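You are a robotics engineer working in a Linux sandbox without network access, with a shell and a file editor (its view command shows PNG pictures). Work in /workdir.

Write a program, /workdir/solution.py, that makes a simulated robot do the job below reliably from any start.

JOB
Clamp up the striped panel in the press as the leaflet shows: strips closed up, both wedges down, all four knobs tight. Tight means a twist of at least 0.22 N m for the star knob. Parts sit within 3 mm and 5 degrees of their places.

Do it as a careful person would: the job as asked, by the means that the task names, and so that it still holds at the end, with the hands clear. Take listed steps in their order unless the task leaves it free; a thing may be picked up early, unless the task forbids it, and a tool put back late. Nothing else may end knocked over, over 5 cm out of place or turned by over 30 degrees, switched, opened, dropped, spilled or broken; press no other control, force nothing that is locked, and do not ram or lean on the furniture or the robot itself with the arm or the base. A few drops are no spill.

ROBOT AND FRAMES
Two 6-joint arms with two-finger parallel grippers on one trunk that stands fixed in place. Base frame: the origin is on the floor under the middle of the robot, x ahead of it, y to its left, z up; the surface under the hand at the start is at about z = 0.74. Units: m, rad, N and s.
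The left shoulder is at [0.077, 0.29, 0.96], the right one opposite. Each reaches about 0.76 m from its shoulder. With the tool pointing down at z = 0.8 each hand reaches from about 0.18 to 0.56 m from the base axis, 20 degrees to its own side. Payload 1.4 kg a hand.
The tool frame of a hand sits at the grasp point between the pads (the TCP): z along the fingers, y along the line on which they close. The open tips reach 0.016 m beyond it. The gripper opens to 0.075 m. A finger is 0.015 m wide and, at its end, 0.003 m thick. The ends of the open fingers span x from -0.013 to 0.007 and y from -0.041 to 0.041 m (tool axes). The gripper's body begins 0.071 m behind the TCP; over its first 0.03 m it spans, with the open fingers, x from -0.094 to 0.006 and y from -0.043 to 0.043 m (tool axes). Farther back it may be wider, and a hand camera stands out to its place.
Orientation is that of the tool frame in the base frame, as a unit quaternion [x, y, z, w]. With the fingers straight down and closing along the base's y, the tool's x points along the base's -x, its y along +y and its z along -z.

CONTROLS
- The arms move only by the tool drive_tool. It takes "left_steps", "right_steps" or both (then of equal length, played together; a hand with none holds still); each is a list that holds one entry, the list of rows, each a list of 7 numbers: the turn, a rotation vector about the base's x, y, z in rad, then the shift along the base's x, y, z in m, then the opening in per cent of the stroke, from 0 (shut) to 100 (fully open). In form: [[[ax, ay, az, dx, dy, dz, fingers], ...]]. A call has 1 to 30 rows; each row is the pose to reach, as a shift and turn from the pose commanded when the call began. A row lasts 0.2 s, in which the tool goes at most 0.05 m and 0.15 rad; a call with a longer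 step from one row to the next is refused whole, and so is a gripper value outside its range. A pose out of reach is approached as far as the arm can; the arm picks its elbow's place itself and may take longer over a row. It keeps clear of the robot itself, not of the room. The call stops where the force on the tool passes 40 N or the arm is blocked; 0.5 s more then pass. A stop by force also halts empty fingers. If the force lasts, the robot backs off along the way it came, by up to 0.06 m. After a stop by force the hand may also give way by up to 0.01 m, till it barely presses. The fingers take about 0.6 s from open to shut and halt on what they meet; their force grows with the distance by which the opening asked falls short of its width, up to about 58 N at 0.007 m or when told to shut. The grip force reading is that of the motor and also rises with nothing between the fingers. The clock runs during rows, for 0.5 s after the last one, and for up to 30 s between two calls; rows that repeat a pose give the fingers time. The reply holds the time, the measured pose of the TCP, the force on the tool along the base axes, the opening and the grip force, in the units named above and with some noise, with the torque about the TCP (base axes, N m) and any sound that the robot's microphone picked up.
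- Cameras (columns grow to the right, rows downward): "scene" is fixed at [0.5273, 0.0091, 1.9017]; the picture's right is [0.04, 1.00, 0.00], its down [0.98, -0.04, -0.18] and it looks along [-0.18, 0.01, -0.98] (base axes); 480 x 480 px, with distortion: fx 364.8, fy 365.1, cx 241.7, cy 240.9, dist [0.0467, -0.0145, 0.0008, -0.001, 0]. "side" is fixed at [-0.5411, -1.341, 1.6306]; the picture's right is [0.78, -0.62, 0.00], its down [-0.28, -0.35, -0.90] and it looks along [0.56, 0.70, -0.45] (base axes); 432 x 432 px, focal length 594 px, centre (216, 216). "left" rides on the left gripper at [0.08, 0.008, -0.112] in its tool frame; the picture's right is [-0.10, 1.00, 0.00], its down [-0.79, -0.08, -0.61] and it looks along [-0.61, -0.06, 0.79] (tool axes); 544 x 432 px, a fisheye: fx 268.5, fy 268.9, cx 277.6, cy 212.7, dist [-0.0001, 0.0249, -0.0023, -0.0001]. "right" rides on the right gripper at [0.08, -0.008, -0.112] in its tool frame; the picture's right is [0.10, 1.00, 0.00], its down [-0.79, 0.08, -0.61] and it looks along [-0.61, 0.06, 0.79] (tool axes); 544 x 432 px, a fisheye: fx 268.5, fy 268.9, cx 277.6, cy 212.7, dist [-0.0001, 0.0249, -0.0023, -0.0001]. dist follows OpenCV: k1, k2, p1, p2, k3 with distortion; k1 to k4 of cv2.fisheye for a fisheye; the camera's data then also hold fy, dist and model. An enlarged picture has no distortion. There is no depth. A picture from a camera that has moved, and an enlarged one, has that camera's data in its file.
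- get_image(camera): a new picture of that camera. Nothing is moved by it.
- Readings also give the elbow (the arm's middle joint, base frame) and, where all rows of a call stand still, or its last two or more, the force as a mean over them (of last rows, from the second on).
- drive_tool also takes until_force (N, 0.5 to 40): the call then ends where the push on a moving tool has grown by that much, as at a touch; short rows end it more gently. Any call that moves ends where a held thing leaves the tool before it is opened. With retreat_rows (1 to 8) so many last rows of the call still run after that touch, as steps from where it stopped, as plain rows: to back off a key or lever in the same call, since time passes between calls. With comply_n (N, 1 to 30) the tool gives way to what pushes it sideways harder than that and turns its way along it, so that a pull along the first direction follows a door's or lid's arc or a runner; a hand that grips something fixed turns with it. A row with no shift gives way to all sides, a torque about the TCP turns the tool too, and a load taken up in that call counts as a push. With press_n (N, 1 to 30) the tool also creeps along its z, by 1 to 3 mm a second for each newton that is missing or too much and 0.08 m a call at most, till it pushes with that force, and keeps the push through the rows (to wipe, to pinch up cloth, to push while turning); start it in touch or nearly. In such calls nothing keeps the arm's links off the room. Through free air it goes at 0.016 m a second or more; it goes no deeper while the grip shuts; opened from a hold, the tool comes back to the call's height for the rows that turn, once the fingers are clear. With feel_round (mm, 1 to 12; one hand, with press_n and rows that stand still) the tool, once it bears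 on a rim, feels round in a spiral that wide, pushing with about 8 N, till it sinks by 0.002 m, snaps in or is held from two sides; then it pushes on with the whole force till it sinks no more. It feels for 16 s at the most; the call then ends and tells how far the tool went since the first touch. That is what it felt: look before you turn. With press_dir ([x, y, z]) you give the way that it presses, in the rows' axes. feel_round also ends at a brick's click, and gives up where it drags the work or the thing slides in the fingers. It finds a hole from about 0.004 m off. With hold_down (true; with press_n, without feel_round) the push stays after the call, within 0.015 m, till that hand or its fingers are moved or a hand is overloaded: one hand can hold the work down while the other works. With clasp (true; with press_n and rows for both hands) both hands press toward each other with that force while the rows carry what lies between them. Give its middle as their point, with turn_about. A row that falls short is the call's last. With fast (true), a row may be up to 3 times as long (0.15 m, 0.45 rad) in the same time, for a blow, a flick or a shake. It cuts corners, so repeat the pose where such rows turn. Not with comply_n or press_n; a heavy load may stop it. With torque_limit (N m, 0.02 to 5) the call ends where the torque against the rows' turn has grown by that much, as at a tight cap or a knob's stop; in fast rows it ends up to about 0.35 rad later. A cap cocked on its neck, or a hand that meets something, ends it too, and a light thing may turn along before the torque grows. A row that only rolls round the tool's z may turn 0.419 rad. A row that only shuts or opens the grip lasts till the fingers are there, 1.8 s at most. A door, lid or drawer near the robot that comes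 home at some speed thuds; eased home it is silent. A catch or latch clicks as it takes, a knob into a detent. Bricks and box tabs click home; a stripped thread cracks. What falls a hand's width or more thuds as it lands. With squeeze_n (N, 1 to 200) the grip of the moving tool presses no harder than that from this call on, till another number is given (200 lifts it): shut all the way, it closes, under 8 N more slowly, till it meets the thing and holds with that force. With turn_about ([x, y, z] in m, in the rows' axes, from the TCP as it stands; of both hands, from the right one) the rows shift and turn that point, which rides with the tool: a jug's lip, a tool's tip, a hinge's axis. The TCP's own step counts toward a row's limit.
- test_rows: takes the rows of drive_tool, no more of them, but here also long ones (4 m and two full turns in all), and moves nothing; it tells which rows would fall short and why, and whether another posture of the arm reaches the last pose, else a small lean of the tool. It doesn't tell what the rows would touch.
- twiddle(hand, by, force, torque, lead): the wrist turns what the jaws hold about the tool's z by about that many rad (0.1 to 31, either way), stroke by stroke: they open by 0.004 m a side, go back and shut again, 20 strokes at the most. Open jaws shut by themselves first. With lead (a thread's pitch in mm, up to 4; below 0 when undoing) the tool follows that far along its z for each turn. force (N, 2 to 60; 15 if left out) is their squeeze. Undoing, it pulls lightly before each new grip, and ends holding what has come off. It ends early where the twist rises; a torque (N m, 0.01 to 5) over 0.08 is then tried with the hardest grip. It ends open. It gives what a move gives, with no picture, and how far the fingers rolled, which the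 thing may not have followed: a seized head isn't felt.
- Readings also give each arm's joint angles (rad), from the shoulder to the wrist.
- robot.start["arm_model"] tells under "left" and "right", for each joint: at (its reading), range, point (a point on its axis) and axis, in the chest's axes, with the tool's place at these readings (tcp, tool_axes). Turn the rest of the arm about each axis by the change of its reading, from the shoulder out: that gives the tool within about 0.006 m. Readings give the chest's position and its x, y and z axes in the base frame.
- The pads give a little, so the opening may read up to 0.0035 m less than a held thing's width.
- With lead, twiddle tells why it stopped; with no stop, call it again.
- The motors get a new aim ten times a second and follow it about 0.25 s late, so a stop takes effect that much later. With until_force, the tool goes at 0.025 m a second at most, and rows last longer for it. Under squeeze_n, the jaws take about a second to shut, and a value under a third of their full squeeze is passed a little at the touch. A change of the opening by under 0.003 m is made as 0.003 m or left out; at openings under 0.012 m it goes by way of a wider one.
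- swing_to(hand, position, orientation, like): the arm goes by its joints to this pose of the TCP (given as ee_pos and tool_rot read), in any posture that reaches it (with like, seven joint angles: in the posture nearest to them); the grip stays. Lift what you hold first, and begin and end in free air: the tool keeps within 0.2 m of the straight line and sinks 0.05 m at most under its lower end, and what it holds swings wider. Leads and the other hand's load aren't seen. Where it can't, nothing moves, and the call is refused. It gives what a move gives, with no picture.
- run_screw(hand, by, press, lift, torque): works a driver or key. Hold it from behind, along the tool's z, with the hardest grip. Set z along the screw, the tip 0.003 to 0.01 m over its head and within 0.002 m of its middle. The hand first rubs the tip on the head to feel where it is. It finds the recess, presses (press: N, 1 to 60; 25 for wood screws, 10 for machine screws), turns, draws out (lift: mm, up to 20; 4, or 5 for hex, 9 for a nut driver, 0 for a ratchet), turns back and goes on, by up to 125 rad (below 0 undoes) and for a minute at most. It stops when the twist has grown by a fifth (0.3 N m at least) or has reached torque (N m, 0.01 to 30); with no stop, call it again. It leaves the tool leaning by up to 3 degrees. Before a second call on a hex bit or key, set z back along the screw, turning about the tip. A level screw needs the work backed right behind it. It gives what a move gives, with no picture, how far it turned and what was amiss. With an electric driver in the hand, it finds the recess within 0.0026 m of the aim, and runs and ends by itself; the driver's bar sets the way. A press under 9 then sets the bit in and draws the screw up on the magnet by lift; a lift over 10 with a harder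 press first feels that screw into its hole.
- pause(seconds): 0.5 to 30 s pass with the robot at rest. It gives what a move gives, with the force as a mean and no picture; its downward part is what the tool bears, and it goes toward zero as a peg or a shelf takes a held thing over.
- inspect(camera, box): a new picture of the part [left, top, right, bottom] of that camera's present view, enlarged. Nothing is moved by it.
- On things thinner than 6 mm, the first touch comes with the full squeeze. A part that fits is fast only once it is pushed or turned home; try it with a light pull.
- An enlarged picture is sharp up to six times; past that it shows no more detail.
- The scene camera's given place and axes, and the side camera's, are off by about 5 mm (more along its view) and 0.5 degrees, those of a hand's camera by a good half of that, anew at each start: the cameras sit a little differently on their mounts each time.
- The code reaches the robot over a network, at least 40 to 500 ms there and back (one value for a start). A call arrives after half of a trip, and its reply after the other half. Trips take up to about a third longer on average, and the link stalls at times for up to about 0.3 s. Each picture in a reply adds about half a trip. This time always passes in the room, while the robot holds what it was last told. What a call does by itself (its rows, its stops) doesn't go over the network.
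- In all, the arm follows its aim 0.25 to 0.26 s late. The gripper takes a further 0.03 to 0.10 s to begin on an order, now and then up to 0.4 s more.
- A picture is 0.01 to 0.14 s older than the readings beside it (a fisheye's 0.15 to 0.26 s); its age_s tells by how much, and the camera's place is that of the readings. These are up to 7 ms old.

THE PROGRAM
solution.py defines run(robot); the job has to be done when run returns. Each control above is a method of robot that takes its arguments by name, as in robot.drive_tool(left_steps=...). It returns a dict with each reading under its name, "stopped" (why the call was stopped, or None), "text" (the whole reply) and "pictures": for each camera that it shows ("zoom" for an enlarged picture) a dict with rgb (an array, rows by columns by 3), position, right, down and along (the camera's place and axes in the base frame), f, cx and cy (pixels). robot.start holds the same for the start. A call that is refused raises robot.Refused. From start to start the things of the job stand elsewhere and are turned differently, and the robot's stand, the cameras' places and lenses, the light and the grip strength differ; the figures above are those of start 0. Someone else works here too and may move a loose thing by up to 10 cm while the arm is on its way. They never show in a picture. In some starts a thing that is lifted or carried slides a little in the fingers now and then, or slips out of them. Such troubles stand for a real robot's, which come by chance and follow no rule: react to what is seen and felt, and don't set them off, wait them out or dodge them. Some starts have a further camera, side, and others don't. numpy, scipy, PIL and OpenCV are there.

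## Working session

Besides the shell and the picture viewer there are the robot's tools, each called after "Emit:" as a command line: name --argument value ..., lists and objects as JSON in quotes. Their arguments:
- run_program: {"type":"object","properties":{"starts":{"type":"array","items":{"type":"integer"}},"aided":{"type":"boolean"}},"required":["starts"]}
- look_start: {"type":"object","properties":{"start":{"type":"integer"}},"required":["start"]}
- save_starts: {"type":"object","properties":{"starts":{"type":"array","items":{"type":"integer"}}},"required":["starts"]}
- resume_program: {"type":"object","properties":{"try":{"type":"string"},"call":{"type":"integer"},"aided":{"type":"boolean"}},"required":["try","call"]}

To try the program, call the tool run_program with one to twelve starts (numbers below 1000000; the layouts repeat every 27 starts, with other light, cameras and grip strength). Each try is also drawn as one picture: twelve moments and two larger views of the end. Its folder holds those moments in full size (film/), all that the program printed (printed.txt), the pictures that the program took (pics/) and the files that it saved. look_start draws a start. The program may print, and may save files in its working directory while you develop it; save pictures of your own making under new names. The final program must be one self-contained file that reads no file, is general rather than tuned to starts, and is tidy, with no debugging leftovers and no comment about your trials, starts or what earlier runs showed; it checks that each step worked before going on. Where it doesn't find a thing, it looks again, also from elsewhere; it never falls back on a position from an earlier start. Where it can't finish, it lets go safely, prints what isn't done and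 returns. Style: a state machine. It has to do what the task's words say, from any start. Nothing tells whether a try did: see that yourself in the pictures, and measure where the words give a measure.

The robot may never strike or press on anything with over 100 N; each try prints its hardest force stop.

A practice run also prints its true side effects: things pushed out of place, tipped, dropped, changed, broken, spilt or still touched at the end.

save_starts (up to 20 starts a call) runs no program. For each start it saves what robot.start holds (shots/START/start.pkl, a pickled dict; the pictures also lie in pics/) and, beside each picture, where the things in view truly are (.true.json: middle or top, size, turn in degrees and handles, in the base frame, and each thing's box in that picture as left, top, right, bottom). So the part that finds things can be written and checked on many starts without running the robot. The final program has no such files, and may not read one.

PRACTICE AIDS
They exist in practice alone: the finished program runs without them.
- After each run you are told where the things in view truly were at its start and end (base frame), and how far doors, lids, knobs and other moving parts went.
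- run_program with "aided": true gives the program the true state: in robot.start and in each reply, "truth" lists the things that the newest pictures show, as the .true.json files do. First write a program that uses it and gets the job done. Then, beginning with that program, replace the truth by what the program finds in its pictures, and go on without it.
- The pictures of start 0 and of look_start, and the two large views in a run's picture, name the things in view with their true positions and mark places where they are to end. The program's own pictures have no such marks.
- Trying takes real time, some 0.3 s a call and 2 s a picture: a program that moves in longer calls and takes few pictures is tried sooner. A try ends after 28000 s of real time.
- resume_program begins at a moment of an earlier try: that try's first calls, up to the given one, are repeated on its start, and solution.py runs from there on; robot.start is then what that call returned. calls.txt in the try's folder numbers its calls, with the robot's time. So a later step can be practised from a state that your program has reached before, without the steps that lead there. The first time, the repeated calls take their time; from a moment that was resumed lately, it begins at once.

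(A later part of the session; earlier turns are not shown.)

View /workdir/tmp/mm.png

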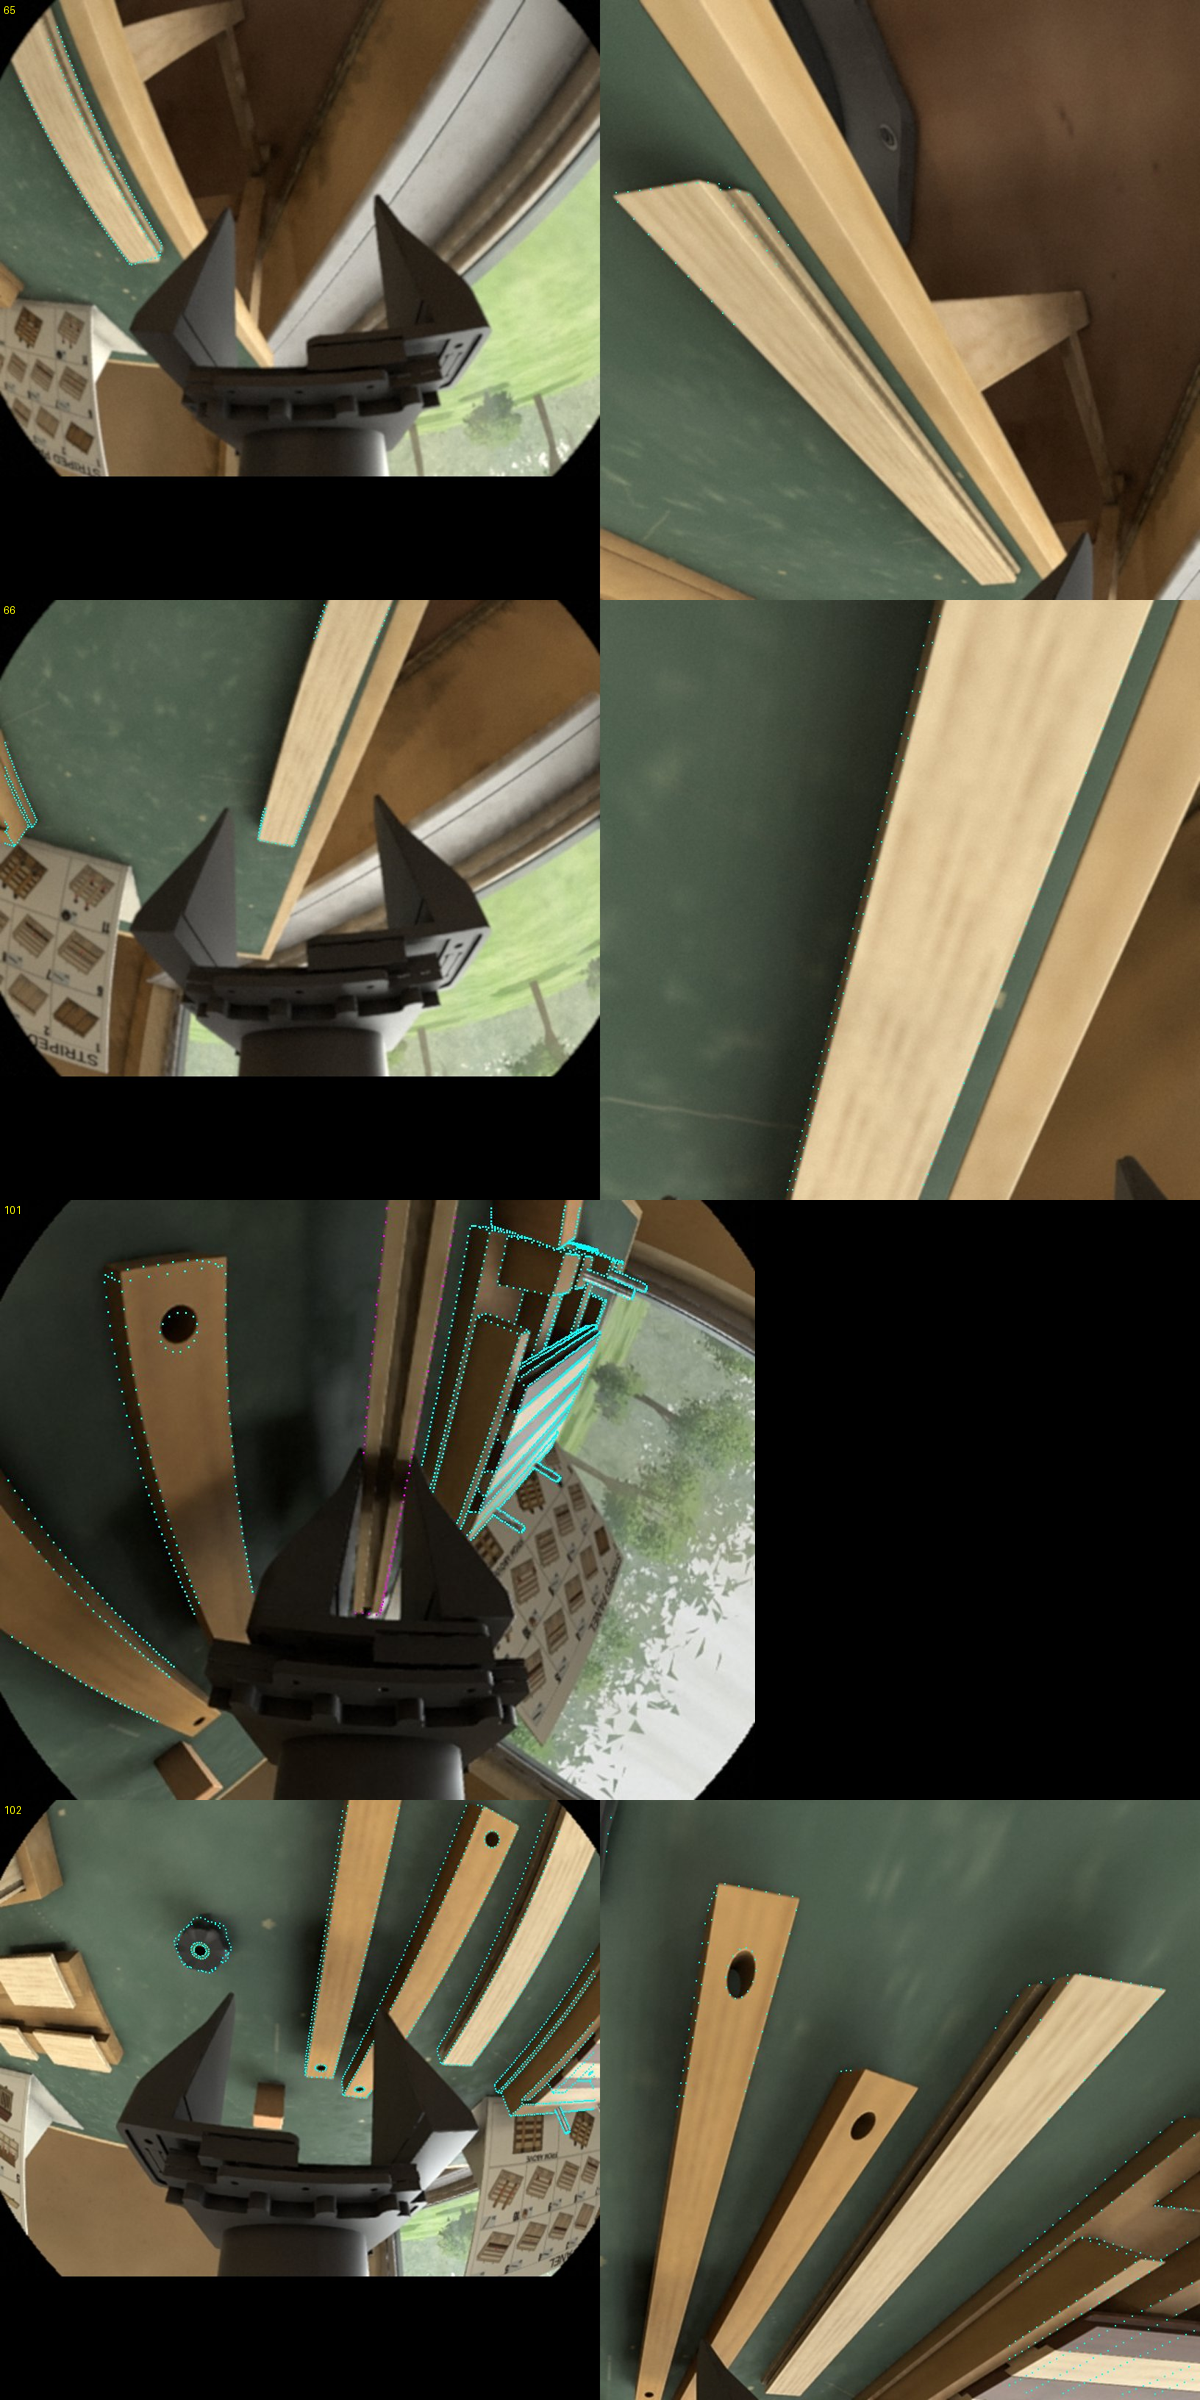

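```bash
cd /workdir; cat src/c_fit.py; sed -n 1,90p src/e_survey.py
```

```text
# ---------------------------------------------------------------- matching shapes to pictures

FIXED = np.zeros((6, 0))
RANDOM = np.random.default_rng(1)


def lying(shift, turn):
    """The spread of a thing that may slide and turn on a level surface."""
    return np.diag([shift, shift, 0, 0, 0, turn])[:, [0, 1, 5]]


def loose(shift, turn):
    return np.diag(np.r_[np.broadcast_to(shift, 3), np.broadcast_to(turn, 3)])


class Item:
    """A shape in a match. The spread's columns are its one-sigma twists; a rider moves with the camera.

    A match tells how much of its edges is in view (seen), which share of that meets an edge in the
    picture (agree), that share for the edges that fix its least certain motion (firm), and whether
    any edge that runs across its length is met (pinned).
    """

    def __init__(self, shape, pose, spread=FIXED, rides=False, measured=True, outline=False):
        self.shape, self.start, self.pose, self.spread = shape, pose, pose, spread
        self.rides, self.measured, self.outline = rides, measured, outline
        self.seen, self.agree, self.firm, self.pinned, self.found = 0, 0.0, 0.0, False, False

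    @property
    def quality(self):
        return (self.agree + self.firm) / 2 if self.spread.size else self.agree


class Match:
    """Finds the camera's and the items' poses at which the items' edges meet those in the pictures."""

    def __init__(self, views, camera, spread, items):
        self.views, self.start, self.camera, self.spread, self.items = views, camera, camera, spread, items
        ends = np.cumsum([spread.shape[1]] + [item.spread.shape[1] for item in items])
        self.own = slice(0, ends[0])
        for item, a, b in zip(items, ends, ends[1:]):
            item.own = slice(a, b)
        self.z = np.zeros(ends[-1])
        self.cov = np.eye(ends[-1])
        self.score = self.agree = 0.0
        self._place(self.z)
        self._sample()

    def _place(self, z):
        self.z = z
        self.camera = self.start.nudged(self.spread @ z[self.own])
        for item in self.items:
            item.pose = item.start.nudged(item.spread @ z[item.own])
            item.frame = self.start if item.rides else self.camera
            item.local = item.frame.inv @ item.pose

    def _sample(self):
        """Choose the edge points that are in view, each in the sharpest picture that shows it."""
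        self.groups = []
        eyes = [item.local.inv for item in self.items]
        for item, eye in zip(self.items, eyes):
            if not item.measured:
                continue
            P, T = item.shape.edges(eye.p)
            C = item.local(P)
            which = np.full(len(P), -1)
            for k, view in sorted(enumerate(self.views), key=lambda e: e[1].focal[0]):
                which[view.shows(C)] = k
            keep = np.flatnonzero(which >= 0)
            for other, inward in zip(self.items, eyes):
                if len(keep) and not item.outline:
                    keep = keep[~other.shape.hides(inward(C[keep]), inward.p)]
            for k, view in enumerate(self.views):
                mine = keep[which[keep] == k]
                if len(mine):
                    length = np.linalg.norm(view.pixels(item.local(P[mine] + 1e-3 * T[mine])) - view.pixels(C[mine]), axis=1)
                    self.groups.append((item, view, P[mine], T[mine], np.clip(length * 1.5, 0, 1)))

    def _project(self):
        """For each picture: the points' pixels, normals, weights, items, whether their edge runs crosswise, and their motion per variable."""
        out = {}
        for item, view, P, T, weight in self.groups:
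            C = item.local(P)
            uv, G = view.pixels(C), view.gradient(C)
            tangent = unit(np.einsum("nij,nj->ni", G, T @ item.local.R.T) + 1e-9)
            G = G @ item.frame.R.T
            J = np.zeros((len(P), 2, len(self.z)))
            lever = P @ item.pose.R.T
            J[..., item.own] = np.concatenate([G, np.cross(lever[:, None], G)], 2) @ item.spread
            if not item.rides:
                lever = lever + item.pose.p - self.camera.p
                J[..., self.own] = -np.concatenate([G, np.cross(lever[:, None], G)], 2) @ self.spread
            owner = np.full(len(P), self.items.index(item))
            out.setdefault(view, []).append((uv, np.c_[-tangent[:, 1], tangent[:, 0]], weight, owner, np.abs(T[:, 0]) < 0.5, J))
        return [(view, *(np.concatenate(x) for x in zip(*parts))) for view, parts in out.items()]

    def search(self, tries=3, crowd=1200):
        """Anneal a crowd of guesses on the edge maps, then refine the best distinct ones."""
        total = sum(len(group[2]) for group in self.groups)
        if total < 12:
            return self.refine()
        parts = []
        for view, uv, normal, weight, *_, J in self._project():
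            pick = RANDOM.random(len(uv)) < weight * 350 / total
            facing = np.round(np.arctan2(normal[pick, 1], normal[pick, 0]) * 8 / np.pi).astype(int) % 8
            parts.append((view, np.float32(uv[pick]), facing, np.float32(J[pick])))
        motion = np.concatenate([J.reshape(-1, len(self.z)) for *_, J in parts])
        _, size, axes = np.linalg.svd(motion / np.sqrt(max(len(motion), 1) / 2), full_matrices=False)
        axes, size = axes[size > 1.0], size[size > 1.0]
        if not len(size):
            return self.refine()
        parts = [(view, uv, facing, J @ np.float32(axes.T)) for view, uv, facing, J in parts]

        def cost(guesses, blur):
            misses = []
            for view, uv, facing, J in parts:
                at = (uv[..., None] + J @ np.float32(guesses.T) + 0.5).astype(np.int32)
                x, y = np.clip(at[:, 0], 0, view.size[0] - 1), np.clip(at[:, 1], 0, view.size[1] - 1)
                misses.append(np.minimum(view.edge_maps[facing[:, None], y, x] / blur, 1))
            return np.concatenate(misses).mean(0) + 0.004 * (guesses ** 2).sum(1)

        guesses = RANDOM.normal(size=(2 * crowd, len(size))) * 1.2
        guesses[0] = 0
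        for blur in np.geomspace(np.clip(size[0] * 0.6, 3, 14), 2.5, 6):
            best = guesses[np.argsort(cost(guesses, blur))[:crowd // 12]]
            step = np.minimum(blur * 0.45 / size, 0.6)
            guesses = np.r_[best, np.repeat(best, 11, 0) + RANDOM.normal(size=(11 * len(best), len(size))) * step]
        guesses = guesses[np.argsort(cost(guesses, 2.5))]
        results = []
        for _ in range(tries):
            if len(guesses):
                self._place(guesses[0] @ axes)
                self.refine((5, 3, 2))
                results.append((self.score, self.z))
                guesses = guesses[np.linalg.norm((guesses - guesses[0]) * size, axis=1) > 4]
        self._place(max(results, key=lambda r: r[0])[1])
        return self.refine((3, 2, 2))

    def brightness(self, C):
        """The pictures' brightness at points in the camera's frame, or NaN where they are hidden."""
        points, shade = C.reshape(-1, 3), np.full(C.shape[:-1], np.nan).ravel()
        hidden = np.any([item.shape.hides(item.local.inv(points), item.local.inv.p) for item in self.items], 0)
        for view in self.views:
            uv, shown = np.float32(view.pixels(points)), view.shows(points) & ~hidden
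            shade[shown] = cv2.remap(np.float32(view.rgb).mean(2), uv[:, :1], uv[:, 1:], cv2.INTER_LINEAR)[shown, 0]
        return shade.reshape(C.shape[:-1])

    def rivals(self, item, starts, spread):
        """Search for one item alone, from each of the starts."""
        others = [Item(other.shape, item.frame @ other.local, measured=False) for other in self.items if other is not item]
        return [Match(self.views, item.frame, FIXED, [Item(item.shape, start, spread)] + others).search(3, 720).items[0] for start in starts]

    def retry(self, item, starts, spread, margin=0.03):
        """Keep the rival of the item that fits better than it by the margin."""
        best = max(self.rivals(item, starts, spread), key=lambda rival: rival.quality * min(2 * rival.seen / item.seen, 1))
        if best.quality > item.quality + margin and best.agree > item.agree + margin and 2 * best.seen > item.seen:
            self._adopt(item, best)

    def slide(self, item, spread):
        """Shift a long item along itself to where an end of it is clearly seen."""
        rivals = self.rivals(item, [item.pose @ Pose(k * 0.006 * X) for k in range(-7, 8)], spread)
        best = max(rivals, key=lambda rival: rival.quality * rival.pinned)
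        note("  slide", (item.pose.inv @ best.pose).p * 1e3, best.pinned, best.agree, best.firm, "was", item.agree, item.firm)  #D
        if best.pinned and best.firm > 0.5 and best.agree > max(item.agree, 0.7):
            self._adopt(item, best)

    def _adopt(self, item, rival):
        item.start, self.z[item.own] = rival.pose, 0
        self._place(self.z)
        self.refine()

    def refine(self, reaches=(5, 3, 2, 2)):
        """Robust least squares on the colour steps found across the edges."""
        self._sample()
        for item in self.items:
            item.seen, item.agree, item.firm = 0, 0.0, 0.0
        if not self.groups:
            return self
        for reach in reaches:
            rows = [(np.einsum("ni,nik->nk", normal, J), weight, owner, crosswise, *view.edge_peaks(uv, normal, reach))
                    for view, uv, normal, weight, owner, crosswise, J in self._project()]
            A, weight, owner, crosswise, offset, strength = (np.concatenate(x) for x in zip(*rows))
            trust = np.minimum(strength / 10, 1) * (strength / np.maximum(strength[:, :1], 1e-6)) ** 0.5
            step = np.zeros(len(self.z))
            for width in np.geomspace(reach / 2, max(reach / 5, 0.5), 4):
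                miss = offset - (A @ step)[:, None]
                pull = trust / (1 + (miss / width) ** 2) ** 2
                nearest = pull.argmax(1)[:, None]
                w = np.take_along_axis(pull, nearest, 1)[:, 0] * weight / max(width, 1.2) ** 2
                information = (A.T * w) @ A + np.eye(len(step))
                step = np.linalg.solve(information, A.T @ (w * np.take_along_axis(offset, nearest, 1)[:, 0]) - self.z)
            self._place(self.z + step)
        hit = ((np.abs(offset - (A @ step)[:, None]) < 1.0) & (strength > 3)).any(1) * weight
        for k, item in enumerate(self.items):
            item.seen, item.pinned = weight[owner == k].sum(), hit[(owner == k) & crosswise].sum() > 4
            item.agree = hit[owner == k].sum() / max(item.seen, 1)
            mine = A[owner == k, item.own]
            if mine.size:
                whole, met = ((mine.T * w[owner == k]) @ mine + np.eye(mine.shape[1]) for w in (weight, hit))
                item.firm = np.linalg.eigvals(np.linalg.solve(whole, met)).real.min()
        self.cov = np.linalg.inv(information)
        self.agree = hit.sum() / max(weight.sum(), 1)
        self.score = self.agree - 0.002 * self.z @ self.z
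        return self


# ---------------------------------------------------------------- surveying the bench

WEIGHT = {"wide ash": 1.0, "narrow ash": 0.65, "wide walnut": 0.8, "narrow walnut": 0.6, "bar": 1.0, "wedge": 0.2, "knob": 0.2}
COUNT = {"wide ash": 2, "narrow ash": 2, "wide walnut": 1, "narrow walnut": 2, "bar": 2, "wedge": 2, "knob": 4}
CELL = 0.002
# Each wood against the mat, in logarithms: its brightness, its red over green and its green over blue.
WOODS = {"ash": (0.84, 0.22, 0.06), "walnut": (0.03, 0.40, 0.04), "bar": (0.53, 0.36, 0.25)}


# The tilts toward +x, each after a spin, at which a small part comes to rest when it topples.
TOPPLED = {"wedge": [(np.pi / 2, 0), (1.416, np.pi), (np.pi / 2, np.pi / 2), (np.pi / 2, -np.pi / 2), (np.pi, 0)],
           "knob": [(np.pi / 4, np.pi / 6), (np.pi / 2, np.pi / 6), (np.pi, np.pi / 6)]}


def grounded(shape, R):
    """The pose with that turn in which the shape lies on z = 0, centred over the origin."""
    return Pose(-(R @ shape.middle) * [1, 1, 0] - (shape.skin @ R[2]).min() * Z, R)


def rests(kind):
    """The ways in which a part can lie: as it should, and then toppled or, if it is long, on its edge."""
    turns = [rot(tilt * Y) @ rot(spin * Z) for tilt, spin in TOPPLED[kind]] if kind in TOPPLED else [rot(np.pi / 2 * X)]
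    return [Pose()] + [grounded(SHAPES[kind], R) for R in turns]


RESTS = {kind: rests(kind) for kind in WEIGHT}


def all_round(place, rests, turns=8):
    """Poses on the level place for each of the rests, turned every way."""
    return [Pose.flat(*place, 2 * np.pi * k / turns) @ rest for rest in rests for k in range(turns)]


class Thing:
    def __init__(self, kind, pose, shape=None):
        self.kind, self.pose, self.shape, self.weight = kind, pose, shape or SHAPES[kind], WEIGHT.get(kind, 0)
        self.sighted = self.examined = self.settled = False
        self.turn_known, self.misses, self.taken_from = kind not in ("wide ash", "wedge"), 0, None
        self.stud, self.turned, self.twist, self.drag = None, 0.0, 0.0, []

    @property
    def doubt(self):
        """How far off its pose may be; less once a hand's camera has sighted it."""
        return lying(0.001, 0.0003 / self.shape.radius + 0.003) * (1 if self.sighted else 2.5) if self.weight else FIXED

    @property
    def middle(self):
        return self.pose(self.shape.middle)

    @property
    def rest(self):
        """How the thing lies: its pose in a level frame under it."""
        return min(RESTS[self.kind], key=lambda rest: (self.pose @ rest.inv).tilt)

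    @property
    def toppled(self):
        return self.rest.tilt > 0

    @property
    def place(self):
        return (self.pose @ self.rest.inv).p

    @property
    def off_bench(self):
        return self.place[2] > BENCH + 0.006

    def holds(self, points):
        return np.any([depth_in(self.pose.inv(points), solid) > 0 for solid in self.shape.solids], 0)

    def gap(self, shape, pose, beyond):
        """How near another shape at that pose comes to this thing."""
        return gap_between(self.shape, shape, self.pose.inv @ pose, beyond)


def grid(reach_x, reach_y, step):
    return np.array([[x, y, 0] for x in np.arange(-reach_x, reach_x, step) for y in np.arange(-reach_y, reach_y, step)])


def sweep(view, camera, shape, poses, shifts):
    """The one of the poses, with the one of the shifts, at which the shape's edges best meet those in the picture."""
    best = (-1, None)
    for pose in poses:
        eye = pose.inv(camera.p)
        P, T = shape.edges(eye)
        keep = np.flatnonzero(~shape.hides(P, eye))
        keep = keep[::len(keep) // 150 + 1]
        C = camera.inv(pose(P[keep]))
        tangent = np.einsum("nij,nj->ni", view.gradient(C), T[keep] @ pose.R.T @ camera.R)
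```

```bash
cd /workdir; grep -n -E 'SHAPES|def strip|STRIP_|TONGUE|def ash|def walnut' src/a_base.py | head -30; sed -n '/^class Shape/,/^def hand_shape/p' src/a_base.py
```

```text
202:STRIP_HALF, STRIP_HEIGHT, TONGUE = 0.120, 0.018, 0.004
222:def strip_shape(width, tongues=False):
224:    boxes = [box(-STRIP_HALF, STRIP_HALF, -width / 2, width / 2, 0, STRIP_HEIGHT)]
226:        boxes.append(box(-STRIP_HALF, STRIP_HALF, -width / 2 - TONGUE, width / 2 + TONGUE, 0.006, 0.012))
259:SHAPES = {"press": press_shape(), "leaflet": leaflet_shape(), "wide ash": strip_shape(0.036), "narrow ash": strip_shape(0.026),
class Shape:
    """Convex solids, and points with tangents on the edges that a camera can see; rims show only in outline."""

    def __init__(self, boxes=(), curves=(), studs=(), solids=(), rims=(), step=0.004):
        self.studs, self.rims = studs, rims
        self.solids = [faces(corners) for corners in boxes]
        parts = [self._real(*line_samples(c[a], c[b], step)) for c in boxes for a, b in BOX_EDGES] + list(curves)
        self.P, self.T = (np.concatenate(x) for x in zip(*parts))
        others = [post(x, y, r * 0.97, z0, z1) for x, y, r, z0, z1 in studs] + list(solids)
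        self.solids += [faces(corners) for corners in others]
        self.pieces = list(boxes) + others
        self.corners = np.concatenate(self.pieces)
        self.skin = np.concatenate([self.corners, self.P] + [P for P, _ in rims])
        self.low, self.high = self.corners.min(0), self.corners.max(0)
        self.middle = (self.low + self.high) / 2
        self.radius = np.linalg.norm(self.corners - self.middle, axis=1).max()

    def _real(self, P, T):
        """Drop edge points that lie inside the union of the boxes or on a flat part of its skin."""
        u = unit(np.cross(T, [0.36, 0.48, 0.8]))
        a = (np.arange(16) * np.pi / 8 + 0.1)[:, None, None]
        around = P + 3e-4 * (np.cos(a) * u + np.sin(a) * np.cross(T, u))
        filled = np.any([depth_in(around, s) > 0 for s in self.solids], 0).sum(0)
        keep = (np.abs(filled - 8) > 1) & (filled < 15)
        return P[keep], T[keep]

    def edges(self, eye):
        """The fixed edges and the outlines of the round studs as seen from the eye."""
        parts = [(self.P, self.T)]
        for P, T in self.rims:
            outline = ~self.hides(P, 2 * P - eye)
            parts.append((P[outline], T[outline]))
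        for x, y, r, z0, z1 in self.studs:
            toward = np.arctan2(eye[1] - y, eye[0] - x)
            half = np.arccos(r / max(np.hypot(eye[0] - x, eye[1] - y), 1.01 * r))
            for a in (toward - half, toward + half):
                u, v = x + r * np.cos(a), y + r * np.sin(a)
                parts.append(line_samples((u, v, z0), (u, v, z1), 0.0025))
        return tuple(np.concatenate(x) for x in zip(*parts))

    def gap(self, points, beyond):
        """About how near the points come to this shape; anything over `beyond` is not told apart."""
        points = points[np.all((points > self.low - beyond) & (points < self.high + beyond), 1)]
        return min(beyond, *(-depth_in(points, s).max() for s in self.solids)) if len(points) else beyond

    def hides(self, points, eye):
        """Which of the points this shape covers from the eye (all in its own frame)."""
        D = eye - points
        along = np.clip(((self.middle - points) * D).sum(1) / (D * D).sum(1), 0, 1)
        near = np.flatnonzero(np.linalg.norm(points + along[:, None] * D - self.middle, axis=1) < self.radius)
        covered = np.zeros(len(points), bool)
        for solid in self.solids if len(near) else ():
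            if np.any(depth_in(eye, solid) > 0):
                continue
            height = points[near] @ solid[:, :3].T + solid[:, 3] + 1e-4
            slope = D[near] @ solid[:, :3].T
            slope[np.abs(slope) < 1e-12] = 1e-12
            t = -height / slope
            covered[near] |= np.where(slope < 0, t, 0).max(1).clip(0) < np.where(slope > 0, t, 1).min(1).clip(None, 1)
        return covered


def gap_between(shape, other, pose, beyond):
    """About how near another shape, at that pose in this one's frame, comes to it."""
    middle = pose(other.middle)
    if np.linalg.norm(middle - np.clip(middle, shape.low, shape.high)) > other.radius + beyond:
        return beyond
    return min(shape.gap(pose(other.skin), beyond), other.gap(pose.inv(shape.skin), beyond))


# The press's frame: origin on the bench amid the studs, x toward the fence.
RUNNER_TOP, PANEL_TOP, BAR_TOP, STUD_TOP = 0.032, 0.050, 0.070, 0.084
FENCE_X, RAIL_END_X, RAIL_Y = 0.1085, -0.084, 0.1212
STUD_X, STUD_Y, SLOT_Y = 0.1213, 0.0551, 0.1002
STRIP_HALF, STRIP_HEIGHT, TONGUE = 0.120, 0.018, 0.004


def press_shape():
    boxes = [box(-0.1362, 0.1360, -0.1422, 0.1422, 0, 0.012), box(FENCE_X, 0.1345, -0.1362, 0.1362, 0.012, 0.047)]
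    curves, studs = [], []
    for s in (-1, 1):
        block = box(-0.1343, -0.1030, s * 0.0821, s * 0.1182, 0.012, 0.0472)
        block[[5, 7], 0] = -0.1085
        boxes += [block,
                  box(RAIL_END_X, FENCE_X, s * RAIL_Y, s * 0.1362, 0.012, 0.041),
                  box(-0.1103, FENCE_X, s * STUD_Y - 0.013, s * STUD_Y + 0.013, 0.012, RUNNER_TOP),
                  box(-0.1343, -0.1103, s * STUD_Y - 0.013, s * STUD_Y + 0.013, 0.012, 0.047)]
        for e in (-1, 1):
            studs.append((e * STUD_X, s * STUD_Y, 0.004, 0.047, STUD_TOP - 0.001))
            curves += [loop_samples(ring(e * STUD_X, s * STUD_Y, STUD_TOP, 0.003, 8)),
                       loop_samples(ring(e * 0.0902, s * 0.0221, 0.01201, 0.0038, 8))]
    return Shape(boxes, curves, studs)


def strip_shape(width, tongues=False):
    """Along x, standing on z = 0; the width is that of the top face."""
    boxes = [box(-STRIP_HALF, STRIP_HALF, -width / 2, width / 2, 0, STRIP_HEIGHT)]
    if tongues:
        boxes.append(box(-STRIP_HALF, STRIP_HALF, -width / 2 - TONGUE, width / 2 + TONGUE, 0.006, 0.012))
    return Shape(boxes)


def bar_shape():
    holes = [loop_samples(ring(e * STUD_X, 0, 0.02001, 0.005, 14)) for e in (-1, 1)]
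    return Shape([box(-0.136, 0.136, -0.013, 0.013, 0, 0.020)], holes)


def wedge_shape():
    """The upright face looks along +x, the sloping one along -x."""
    body = box(-0.0135, 0.0135, -0.015, 0.015, 0, 0.045)
    body[[0, 2], 0] = -0.0065
    return Shape([body], step=0.002)


def knob_shape():
    """A lobe points along x."""
    a = np.arange(42) * np.pi / 21
    r = 0.0175 + 0.0013 * np.cos(6 * a)
    stars = [np.c_[r * np.cos(a), r * np.sin(a), np.full(len(a), z)] for z in (0.0105, 0.0203)]
    return Shape(curves=[loop_samples(ring(0, 0, 0.02201, r, n)) for r, n in ((0.00624, 24), (0.0043, 20))],
                 rims=[loop_samples(c) for c in stars + [ring(0, 0, 0.02201, 0.0161, 30), ring(0, 0, 0, 0.010, 32)]],
                 studs=[(0, 0, 0.010, 0, 0.0105)], solids=[post(0, 0, 0.0165, 0.0105, 0.0219)])


def leaflet_shape():
    """The sheet's foot lies along y; it leans back toward +x on its stand."""
    sheet = np.array([[0, -0.209, 0.004], [0, 0.209, 0.004], [0.15, 0.209, 0.268], [0.15, -0.209, 0.268]])
    return Shape(curves=[line_samples(a, b, 0.006) for a, b in zip(sheet, np.roll(sheet, 1, 0))],
                 solids=[np.r_[sheet, box(0, 0.193, -0.209, 0.209, 0, 0.001)]])


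SHAPES = {"press": press_shape(), "leaflet": leaflet_shape(), "wide ash": strip_shape(0.036), "narrow ash": strip_shape(0.026),
          "wide walnut": strip_shape(0.028, True), "narrow walnut": strip_shape(0.020, True),
          "bar": bar_shape(), "wedge": wedge_shape(), "knob": knob_shape()}


# ---------------------------------------------------------------- pictures

class View:
    """One picture with its lens; points are given in the camera's own frame."""

    def __init__(self, picture):
        u, _, v = np.linalg.svd(np.array([picture["right"], picture["down"], picture["along"]], float).T)
        self.given = Pose(picture["position"], u @ v)
        self.rgb = np.asarray(picture["rgb"])
        self.focal = np.array([picture["f"], picture.get("fy", picture["f"])], float)
        self.centre = np.array([picture["cx"], picture["cy"]], float)
        self.dist = np.array(picture.get("dist", np.zeros(5)), float)
        self.fisheye = picture.get("model") == "fisheye"
        self.size = np.array(self.rgb.shape[1::-1])
        self._smooth = self._maps = None

    def pixels(self, C):
        k, xy = self.dist, C[..., :2]
        if self.fisheye:
            r = np.linalg.norm(xy, axis=-1)
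            t = np.arctan2(r, C[..., 2])
            s = t * t
            n = xy * (t * (1 + s * (k[0] + s * (k[1] + s * (k[2] + s * k[3])))) / np.maximum(r, 1e-9))[..., None]
        else:
            n = xy / np.maximum(C[..., 2:], 1e-4)
            s = np.minimum((n * n).sum(-1, keepdims=True), 2)
            n = n * (1 + s * (k[0] + s * (k[1] + s * k[4])) + 2 * (n @ k[[3, 2]])[..., None]) + s * k[[3, 2]]
        return n * self.focal + self.centre

    def shows(self, C, margin=4):
        uv = self.pixels(C)
        inside = (C[..., 2] > 0.03) & np.all((uv > margin) & (uv < self.size - 1 - margin), -1)
        return inside & (np.linalg.norm(uv - self.centre, axis=-1) < 1.1 * self.focal[0]) if self.fisheye else inside

    def gradient(self, C):
        """Pixels per metre of a point's motion: N x 2 x 3."""
        uv = self.pixels(C)
        return np.stack([(self.pixels(C + 1e-5 * e) - uv) / 1e-5 for e in (X, Y, Z)], -1)

    @property
    def smooth(self):
        if self._smooth is None:
            self._smooth = cv2.GaussianBlur(np.sqrt(self.rgb.astype(np.float32) + 8) * 16, (0, 0), 0.7)
        return self._smooth

    @property
    def edge_maps(self):
        """For each of eight normal directions, the distance to the nearest edge that has it."""
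        if self._maps is None:
            image = cv2.GaussianBlur(self.smooth, (0, 0), 0.8)
            gx, gy = cv2.Sobel(image, -1, 1, 0), cv2.Sobel(image, -1, 0, 1)
            size = np.hypot(gx, gy)
            best = size.argmax(2)[..., None]
            gx, gy = (np.take_along_axis(g, best, 2)[..., 0] for g in (gx, gy))
            low = max(12.0, 3.0 * np.percentile(size.max(2), 30))
            edge = cv2.Canny(gx.astype(np.int16), gy.astype(np.int16), low, 1.8 * low, L2gradient=True) > 0
            direction = np.arctan2(gy, gx) * 8 / np.pi
            self._maps = np.stack([cv2.distanceTransform(
                np.uint8(~(edge & (np.abs(wrap(direction - k, 8)) < 1.1))), cv2.DIST_L2, 3) for k in range(8)])
        return self._maps

    def edge_peaks(self, uv, normal, reach, keep=3):
        """Offsets and strengths of the clearest colour steps along each normal."""
        s = np.arange(-reach - 1.5, reach + 1.51, 0.5)
        along = np.c_[-normal[:, 1], normal[:, 0]]
        profile = 0
        for side in (-1.5, 0, 1.5):
            g = ((uv + side * along)[:, None] + s[:, None] * normal[:, None]).astype(np.float32)
            profile = profile + cv2.remap(self.smooth, g[..., 0], g[..., 1], cv2.INTER_CUBIC, borderMode=cv2.BORDER_REPLICATE)
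        step = np.linalg.norm(profile[:, 2:] - profile[:, :-2], axis=2) / 5.2
        a, b, c = step[:, :-2], step[:, 1:-1], step[:, 2:]
        strength = np.where((b > a) & (b >= c) & (b > 2.5), b, 0)
        offset = s[2:-2] + np.clip(0.25 * (a - c) / np.minimum(a - 2 * b + c, -1e-6), -0.5, 0.5)
        order = np.argsort(-strength, 1)[:, :keep]
        return np.take_along_axis(offset, order, 1), np.take_along_axis(strength, order, 1)
```

```bash
cd /workdir; cat tmp/w6.sh; for s in 478 475 459 470 468; do echo == $s; grep -E 'wedge (miss|in|on|low|stands)|  WT|  tap|^strip 6|SITS wedge|STATE (SET_W|DRIVE)' runs/088_start$s/notes.txt | tail -42 | cut -c1-170; done
```

```text
#!/bin/bash
for d in runs/$1_start*; do echo -n "${d#runs/}: "; grep -E '^strip 6 short|wedge in|wedge low|wedge on|WT|^TRUTH|TROUBLE' $d/notes.txt | awk '/^strip 6/{s=$0;n++;next} {if(s){print s; print n; s=""} print}' | sed -E 's/([0-9]\.[0-9])[0-9]+/\1/g; s/  +/ /g; s/\[ /[/g; s/ \]/]/g; s/strip 6 short ([^ ]*) slack (\[[^]]*\]).*/s6 \2/; s/TRUTH.*(we.*we.*)/T \1/; s/SLACK //; s/wedge //; s/WT ([^ ]*) \[([^]]*)\].*/\1=\2/; s/on ([^ ]*) .*/on \1/' | uniq | tr '\n' '|' | sed 's/| /|/g' | cut -c1-1100; echo; done
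== 478
strip 6 short 5.7973 slack [6.9  6.53] [2.84 2.32 2.11 1.67 1.41 1.49]
strip 6 short 4.6295 slack [4.35 5.04] [2.91 2.25 1.99 1.59 1.47 1.31]
strip 6 short 2.8527 slack [3.56 3.66] [2.74 2.13 2.06 1.6  1.46 1.66]
strip 6 short 3.6115 slack [3.47 3.54] [2.28 1.81 1.66 1.31 1.19 3.22]
STATE SET_WEDGE 328 642.9
  wedge miss [ 0.1   0.66 -0.  ] [ 0.69 -4.05  0.31 -3.32] SLACK [2.86 3.48]
  wedge in [-100.93  -99.88   39.16] SLACK [2.69 3.58]
  wedge low [-0.34  0.32  2.07] SLACK [2.69 3.58] seat 12.7834 turn [ 3.29 12.48 -3.16]
  WT -1.8278 [-1.5] [-2.58 60.79 -1.81 -3.21]
  wedge stands -1.8278 SLACK [0.69 3.96]
SITS wedge [-0.2, -3.6, 0.0, 60.8, -1.1, -3.2]
  WT -3.8506 [-3.5] [-2.53 -3.11 -1.21 -0.45]
  wedge stands -3.8506 SLACK [0.26 0.82]
SITS wedge [-0.2, 1.4, 0.0, -3.1, -1.2, -0.4]
SITS wedge [-0.2, 1.4, 0.0, -3.1, -1.2, -0.4]
STATE SET_WEDGE 401 764.4
  wedge miss [-0.1   0.53 -0.  ] [ 1.08 -1.26  3.79  1.42] SLACK [0.8  0.38]
  wedge in [-100.73  100.81   39.48] SLACK [0.89 0.33]
  wedge on 10.0403 [-0.56  1.05  3.76]
  wedge low [-0.56  1.05  3.76] SLACK [0.89 0.33] seat 5.1429 turn [ 5.   23.73  2.37]
  WT -4.9793 [-4.5] [-0.24 -0.55 -3.47  0.55]
  wedge stands -4.9793 SLACK [0.68 0.32]
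SITS wedge [-0.4, 1.0, 0.0, -0.5, -3.5, 0.6]
SITS wedge [-0.4, 1.0, 0.0, -0.5, -3.5, 0.6]
STATE DRIVE_WEDGES 449 842.4
== 475
strip 6 short 4.5038 slack [5.73 4.2 ] [4.39 3.93 2.81 2.3  2.05 2.2 ]
strip 6 short 3.4085 slack [4.27 3.87] [3.58 3.21 2.47 2.06 1.75 2.32]
strip 6 short 3.1606 slack [2.58 3.17] [3.49 3.01 2.37 1.95 1.79 2.49]
strip 6 short 2.8794 slack [2.28 3.13] [2.82 2.56 2.11 1.71 1.54 2.44]
STATE SET_WEDGE 362 673.1
  wedge miss [-1.17  1.07 -0.  ] [ 3.05 -2.35 -3.17  0.21] SLACK [1.67 3.11]
  wedge miss [ 1.95 -1.12  0.  ] [-2.18 -2.15  2.   -2.4 ] SLACK [1.63 3.18]
  wedge miss [-1.09  0.35 -0.  ] [ 0.28  2.02  0.46 -0.14] SLACK [1.74 3.28]
  wedge in [-101.08 -100.23   39.67] SLACK [1.63 3.2 ]
  wedge on 9.3698 [-0.54 -0.78  3.46]
  wedge low [-0.54 -0.78  3.46] SLACK [1.63 3.2 ] seat 5.9997 turn [-3.64 14.7  -5.25]
  WT -1.2086 [-0.5] [-2.85 60.74 -1.53  0.77]
  wedge stands -1.2086 SLACK [0.73 3.26]
SITS wedge [-0.3, -3.5, 0.0, 60.8, -0.8, 0.8]
  WT -3.0005 [-2.5] [-2.77  6.72 -1.63  2.79]
  wedge stands -3.0005 SLACK [0.37 1.93]
SITS wedge [-0.3, -0.4, 0.0, 6.7, -1.5, 2.8]
SITS wedge [-0.3, -0.4, 0.0, 6.7, -1.5, 2.8]
STATE SET_WEDGE 437 780.5
  wedge miss [ 0.08 -0.63  0.  ] [-1.    2.68  0.21  2.1 ] SLACK [1.07 1.53]
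  wedge in [-101.     99.49   41.94] SLACK [1.05 1.58]
  wedge on 11.9655 [-0.04 -1.58  3.95]
  wedge low [-0.04 -1.58  3.95] SLACK [1.05 1.58] seat 5.6706 turn [-6.19  5.23 -1.47]
  WT -2.963 [-1.5] [-0.12  8.32 -1.53  0.07]
  wedge stands -2.963 SLACK [0.69 0.66]
SITS wedge [-0.2, -1.8, 0.0, 8.3, -1.4, 0.1]
SITS wedge [-0.2, -1.8, 0.0, 8.3, -1.4, 0.1]
STATE DRIVE_WEDGES 499 887.9
== 459
strip 6 short 6.0283 slack [7.64 7.1 ] [4.92 3.72 4.02 2.9  3.43 6.39]
strip 6 short 5.9309 slack [7.72 6.61] [5.07 3.66 4.03 2.72 3.31 6.07]
strip 6 short 5.2332 slack [6.29 6.45] [4.93 3.58 3.83 2.57 3.08 5.41]
strip 6 short 4.7713 slack [6.16 5.98] [4.44 3.41 3.48 2.33 2.69 5.1 ]
strip 6 short 4.6473 slack [5.96 5.89] [4.35 3.38 3.37 2.12 2.6  4.98]
strip 6 short 4.7949 slack [5.64 5.75] [4.29 3.3  3.15 1.8  2.41 4.86]
strip 6 short 4.0915 slack [5.58 5.63] [3.89 3.13 2.91 1.52 2.08 4.5 ]
strip 6 short 4.5099 slack [5.63 5.66] [3.97 3.04 2.85 1.38 2.19 4.69]
strip 6 short 5.2511 slack [5.73 5.53] [4.11 3.01 2.88 1.44 2.21 4.77]
strip 6 short 4.77 slack [5.4  5.31] [3.95 2.98 2.73 1.26 1.91 4.49]
strip 6 short 4.5512 slack [5.38 5.13] [3.87 2.93 2.67 1.11 1.82 4.44]
strip 6 short 4.426 slack [5.25 4.98] [3.86 2.9  2.66 1.11 1.87 4.47]
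strip 6 short 3.5326 slack [5.41 4.8 ] [3.63 2.79 2.57 1.06 1.78 4.23]
strip 6 short 4.5653 slack [5.43 5.07] [3.74 2.7  2.54 1.04 1.85 4.38]
strip 6 short 5.4164 slack [5.47 4.9 ] [3.71 2.65 2.46 0.87 1.7  4.29]
strip 6 short 5.2181 slack [5.07 4.96] [3.72 2.62 2.45 0.84 1.79 4.26]
strip 6 short 4.6451 slack [5.21 5.  ] [3.76 2.55 2.46 0.94 1.74 4.38]
strip 6 short 5.0902 slack [5.39 4.86] [3.52 2.44 2.38 0.88 1.66 4.28]
strip 6 short 5.1232 slack [5.38 4.9 ] [3.02 2.32 2.24 0.95 1.51 4.25]
strip 6 short 4.0778 slack [4.51 3.89] [0.89 0.45 0.58 0.65 0.82 1.04]
strip 6 short 2.8673 slack [2.59 2.93] [0.95 0.38 0.59 0.61 0.78 1.59]
strip 6 short 2.7555 slack [2.57 3.01] [1.12 0.81 0.94 0.81 0.89 2.36]
STATE SET_WEDGE 547 1019.4
  wedge miss [-1.34 -1.23 -0.  ] [  2.29   5.57 -14.6    3.57] SLACK [1.84 3.47]
  wedge miss [-1.14 -0.57 -0.  ] [ 3.01  3.88 -7.41  0.15] SLACK [1.86 3.46]
  wedge miss [ 0.17 -0.3  -0.  ] [ 1.74  2.57 -0.65 -1.11] SLACK [1.79 3.68]
  wedge in [-101.4   -99.32   38.27] SLACK [1.58 3.86]
  wedge on 8.2905 [-1.18  1.38  3.84]
  wedge low [-1.18  1.38  3.84] SLACK [1.58 3.86] seat 5.6753 turn [ 1.14  3.47 -2.06]
  WT -2.7575 [-1.5] [ 0.88 46.57  0.18  2.11]
  wedge stands -2.7575 SLACK [0.56 3.69]
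SITS wedge [0.0, -1.4, 0.0, 46.6, -0.0, 2.1]
SITS wedge [0.0, -1.4, 0.0, 46.6, -0.0, 2.1]
STATE SET_WEDGE 600 1115.7
  wedge miss [ 0.27 -0.65 -0.  ] [ 0.74  2.43 12.68 -3.93] SLACK [-0.14  2.36]
  wedge in [-100.73   98.65   40.79] SLACK [0.78 3.24]
  wedge low [ 0.41 -1.55  0.18] SLACK [0.78 3.24] seat 16.308 turn [-8.68 -0.43  4.14]
  WT -3.5227 [-2.5] [  0.22 -30.23   2.99  -2.31]
  wedge stands -3.5227 SLACK [1.   3.18]
SITS wedge [0.3, -0.6, 0.0, -30.2, 3.1, -2.3]
SITS wedge [0.3, -0.6, 0.0, -30.2, 3.1, -2.3]
STATE DRIVE_WEDGES 633 1172.9
== 470
  wedge miss [-0.26  0.14  0.  ] [-0.05  4.21  1.34  3.16] SLACK [2.52 3.07]
  wedge in [-101.12  100.09   41.03] SLACK [2.65 3.2 ]
  wedge low [-0.02 -0.11  0.64] SLACK [2.65 3.2 ] seat 16.0862 turn [ 1.02  3.69 -3.37]
  WT 12.4058 [13.5] [-0.25 30.11 -0.19  1.58]
  wedge stands 12.4058 SLACK [2.61 3.06]
SITS wedge [-0.3, -0.6, 0.0, 30.1, -0.3, 1.6]
SITS wedge [-0.3, -0.6, 0.0, 30.1, -0.3, 1.6]
STATE DRIVE_WEDGES 425 622.2
  WT 9.971 [10.5] [ 0.33 14.9  -2.11  2.76]
  WT 10.1358 [10.5] [ 0.31 17.12 -2.3   3.  ]
  tap -1.0 -> 10.1358 [-100.58  -99.01]
  WT 9.9074 [10.5] [ 0.32 15.48 -2.4   3.25]
  tap 1.0 -> 9.9074 [-100.53  -98.93]
  WT 8.3052 [7.5] [ 0.32 19.92 -2.32  3.18]
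  tap 3.0 -> 8.3052 [-100.29  -98.91]
  WT 3.6168 [4.5] [ 0.3  37.34 -5.03  3.59]
  tap 5.0 -> 3.6168 [-99.58 -98.46]
  WT 11.6086 [12.5] [-0.26 31.35 -0.44  1.6 ]
  WT 9.8617 [10.5] [-0.28 25.35 -1.13  2.23]
  tap -1.0 -> 9.8617 [-100.41  100.75]
  WT 9.1326 [9.5] [-0.29 26.67 -1.28  2.09]
  tap 1.0 -> 9.1326 [-100.31  100.85]
  WT 7.3825 [8.5] [-0.41 19.76 -5.2   2.97]
  tap 3.0 -> 7.3825 [-100.16  100.8 ]
  WT 7.3943 [5.5] [-0.45 13.05 -5.92  3.09]
  tap 5.0 -> 7.3943 [-100.2   100.62]
  WT 3.8431 [4.5] [-0.5   8.52 -6.69  3.55]
  tap 7.0 -> 3.8431 [-99.7  100.58]
  WT 2.8401 [3.5] [ 0.32 25.14 -5.28  4.34]
  WT 2.2698 [2.5] [ 0.38 12.66 -6.68  5.85]
  tap -1.0 -> 2.2698 [-99.28 -98.7 ]
  WT 2.3139 [2.5] [ 0.4  12.78 -6.87  6.06]
  tap -0.3 -> 2.3139 [-99.27 -98.67]
  WT 2.1422 [2.5] [ 0.43  9.48 -7.01  6.45]
  tap 0.4 -> 2.1422 [-99.22 -98.68]
  WT 1.854 [2.5] [ 0.44 11.57 -7.29  6.3 ]
  tap 1.1 -> 1.854 [-99.17 -98.69]
  WT 0.8961 [1.5] [ 0.47 17.31 -7.83  7.85]
  tap 1.8 -> 0.8961 [-98.98 -98.58]
  WT 3.52 [4.5] [-0.51  8.1  -6.98  3.73]
  WT 1.6004 [2.5] [-0.54  6.58 -7.22  4.22]
  tap -1.0 -> 1.6004 [-99.39 100.47]
== 468
  wedge in [-101.88  -99.43   39.47] SLACK [2.33 4.41]
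  wedge on 4.6943 [-1.36  1.01  3.37]
  wedge low [-1.36  1.01  3.37] SLACK [2.33 4.41] seat 10.4712 turn [0.94 5.38 3.97]
  WT 9.0547 [9.5] [-3.38 41.98  5.87  2.11]
  wedge stands 9.0547 SLACK [2.02 4.64]
SITS wedge [0.2, -0.6, 0.0, 41.9, 6.6, 2.1]
SITS wedge [0.2, -0.6, 0.0, 41.9, 6.6, 2.1]
STATE SET_WEDGE 455 814.9
  wedge miss [-0.65  0.44 -0.  ] [ 1.09  4.68 -3.78 -2.06] SLACK [2.81 3.54]
  wedge in [-101.15  102.17   39.49] SLACK [2.67 3.07]
  wedge low [-0.18  1.97 -0.04] SLACK [2.67 3.07] seat 15.2222 turn [ 6.26 19.86  0.32]
  WT 11.2422 [12.5] [-0.3  15.31 -1.58  3.23]
  wedge stands 11.2422 SLACK [2.6  2.86]
SITS wedge [-0.4, 1.1, 0.0, 15.3, -1.3, 3.2]
SITS wedge [-0.4, 1.1, 0.0, 15.3, -1.3, 3.2]
STATE DRIVE_WEDGES 503 892.9
  WT 8.0454 [8.5] [-3.42 30.28  5.55  2.59]
  WT 6.7256 [6.5] [-3.46 24.24  5.6   3.15]
  tap -1.0 -> 6.7256 [-99.82 -99.05]
  WT 4.0962 [3.5] [-3.5  27.28  5.03  3.5 ]
  tap 1.0 -> 4.0962 [-99.46 -99.13]
  WT 10.5045 [11.5] [-0.29 27.51 -1.65  3.59]
  WT 8.7213 [9.5] [-0.3  27.42 -5.48  5.55]
  tap -1.0 -> 8.7213 [-100.28  102.13]
  WT 8.2176 [9.5] [-0.3  27.28 -6.37  5.65]
  tap 1.0 -> 8.2176 [-100.21  102.12]
  WT 7.4229 [8.5] [-0.27 23.45 -7.18  5.82]
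  tap 3.0 -> 7.4229 [-100.06  101.94]
  WT 4.5912 [5.5] [ -0.29  12.9  -10.83   4.67]
  tap 5.0 -> 4.5912 [-99.63 101.87]
  WT 1.0105 [2.5] [-3.57 21.55  4.3   3.77]
  WT 4.4194 [5.5] [ -0.24  11.22 -10.92   4.61]
  WT 3.072 [3.5] [ -0.23   7.21 -11.53   4.46]
  tap -1.0 -> 3.072 [-99.34 101.81]
  WT 2.9142 [3.5] [ -0.19   6.05 -11.53   4.31]
  tap -0.0784 -> 2.9142 [-99.27 101.76]
  WT 2.0338 [2.5] [ -0.14   5.25 -11.41   3.84]
  tap 0.7959 -> 2.0338 [-99.08 101.73]
  WT 1.8556 [2.5] [ -0.04   4.28 -12.79   2.61]
  tap 1.4959 -> 1.8556 [-98.95 101.73]
  WT 0.6223 [1.5] [ -0.03   2.61 -12.95   2.44]
  tap 2.1959 -> 0.6223 [-98.75 101.66]
```

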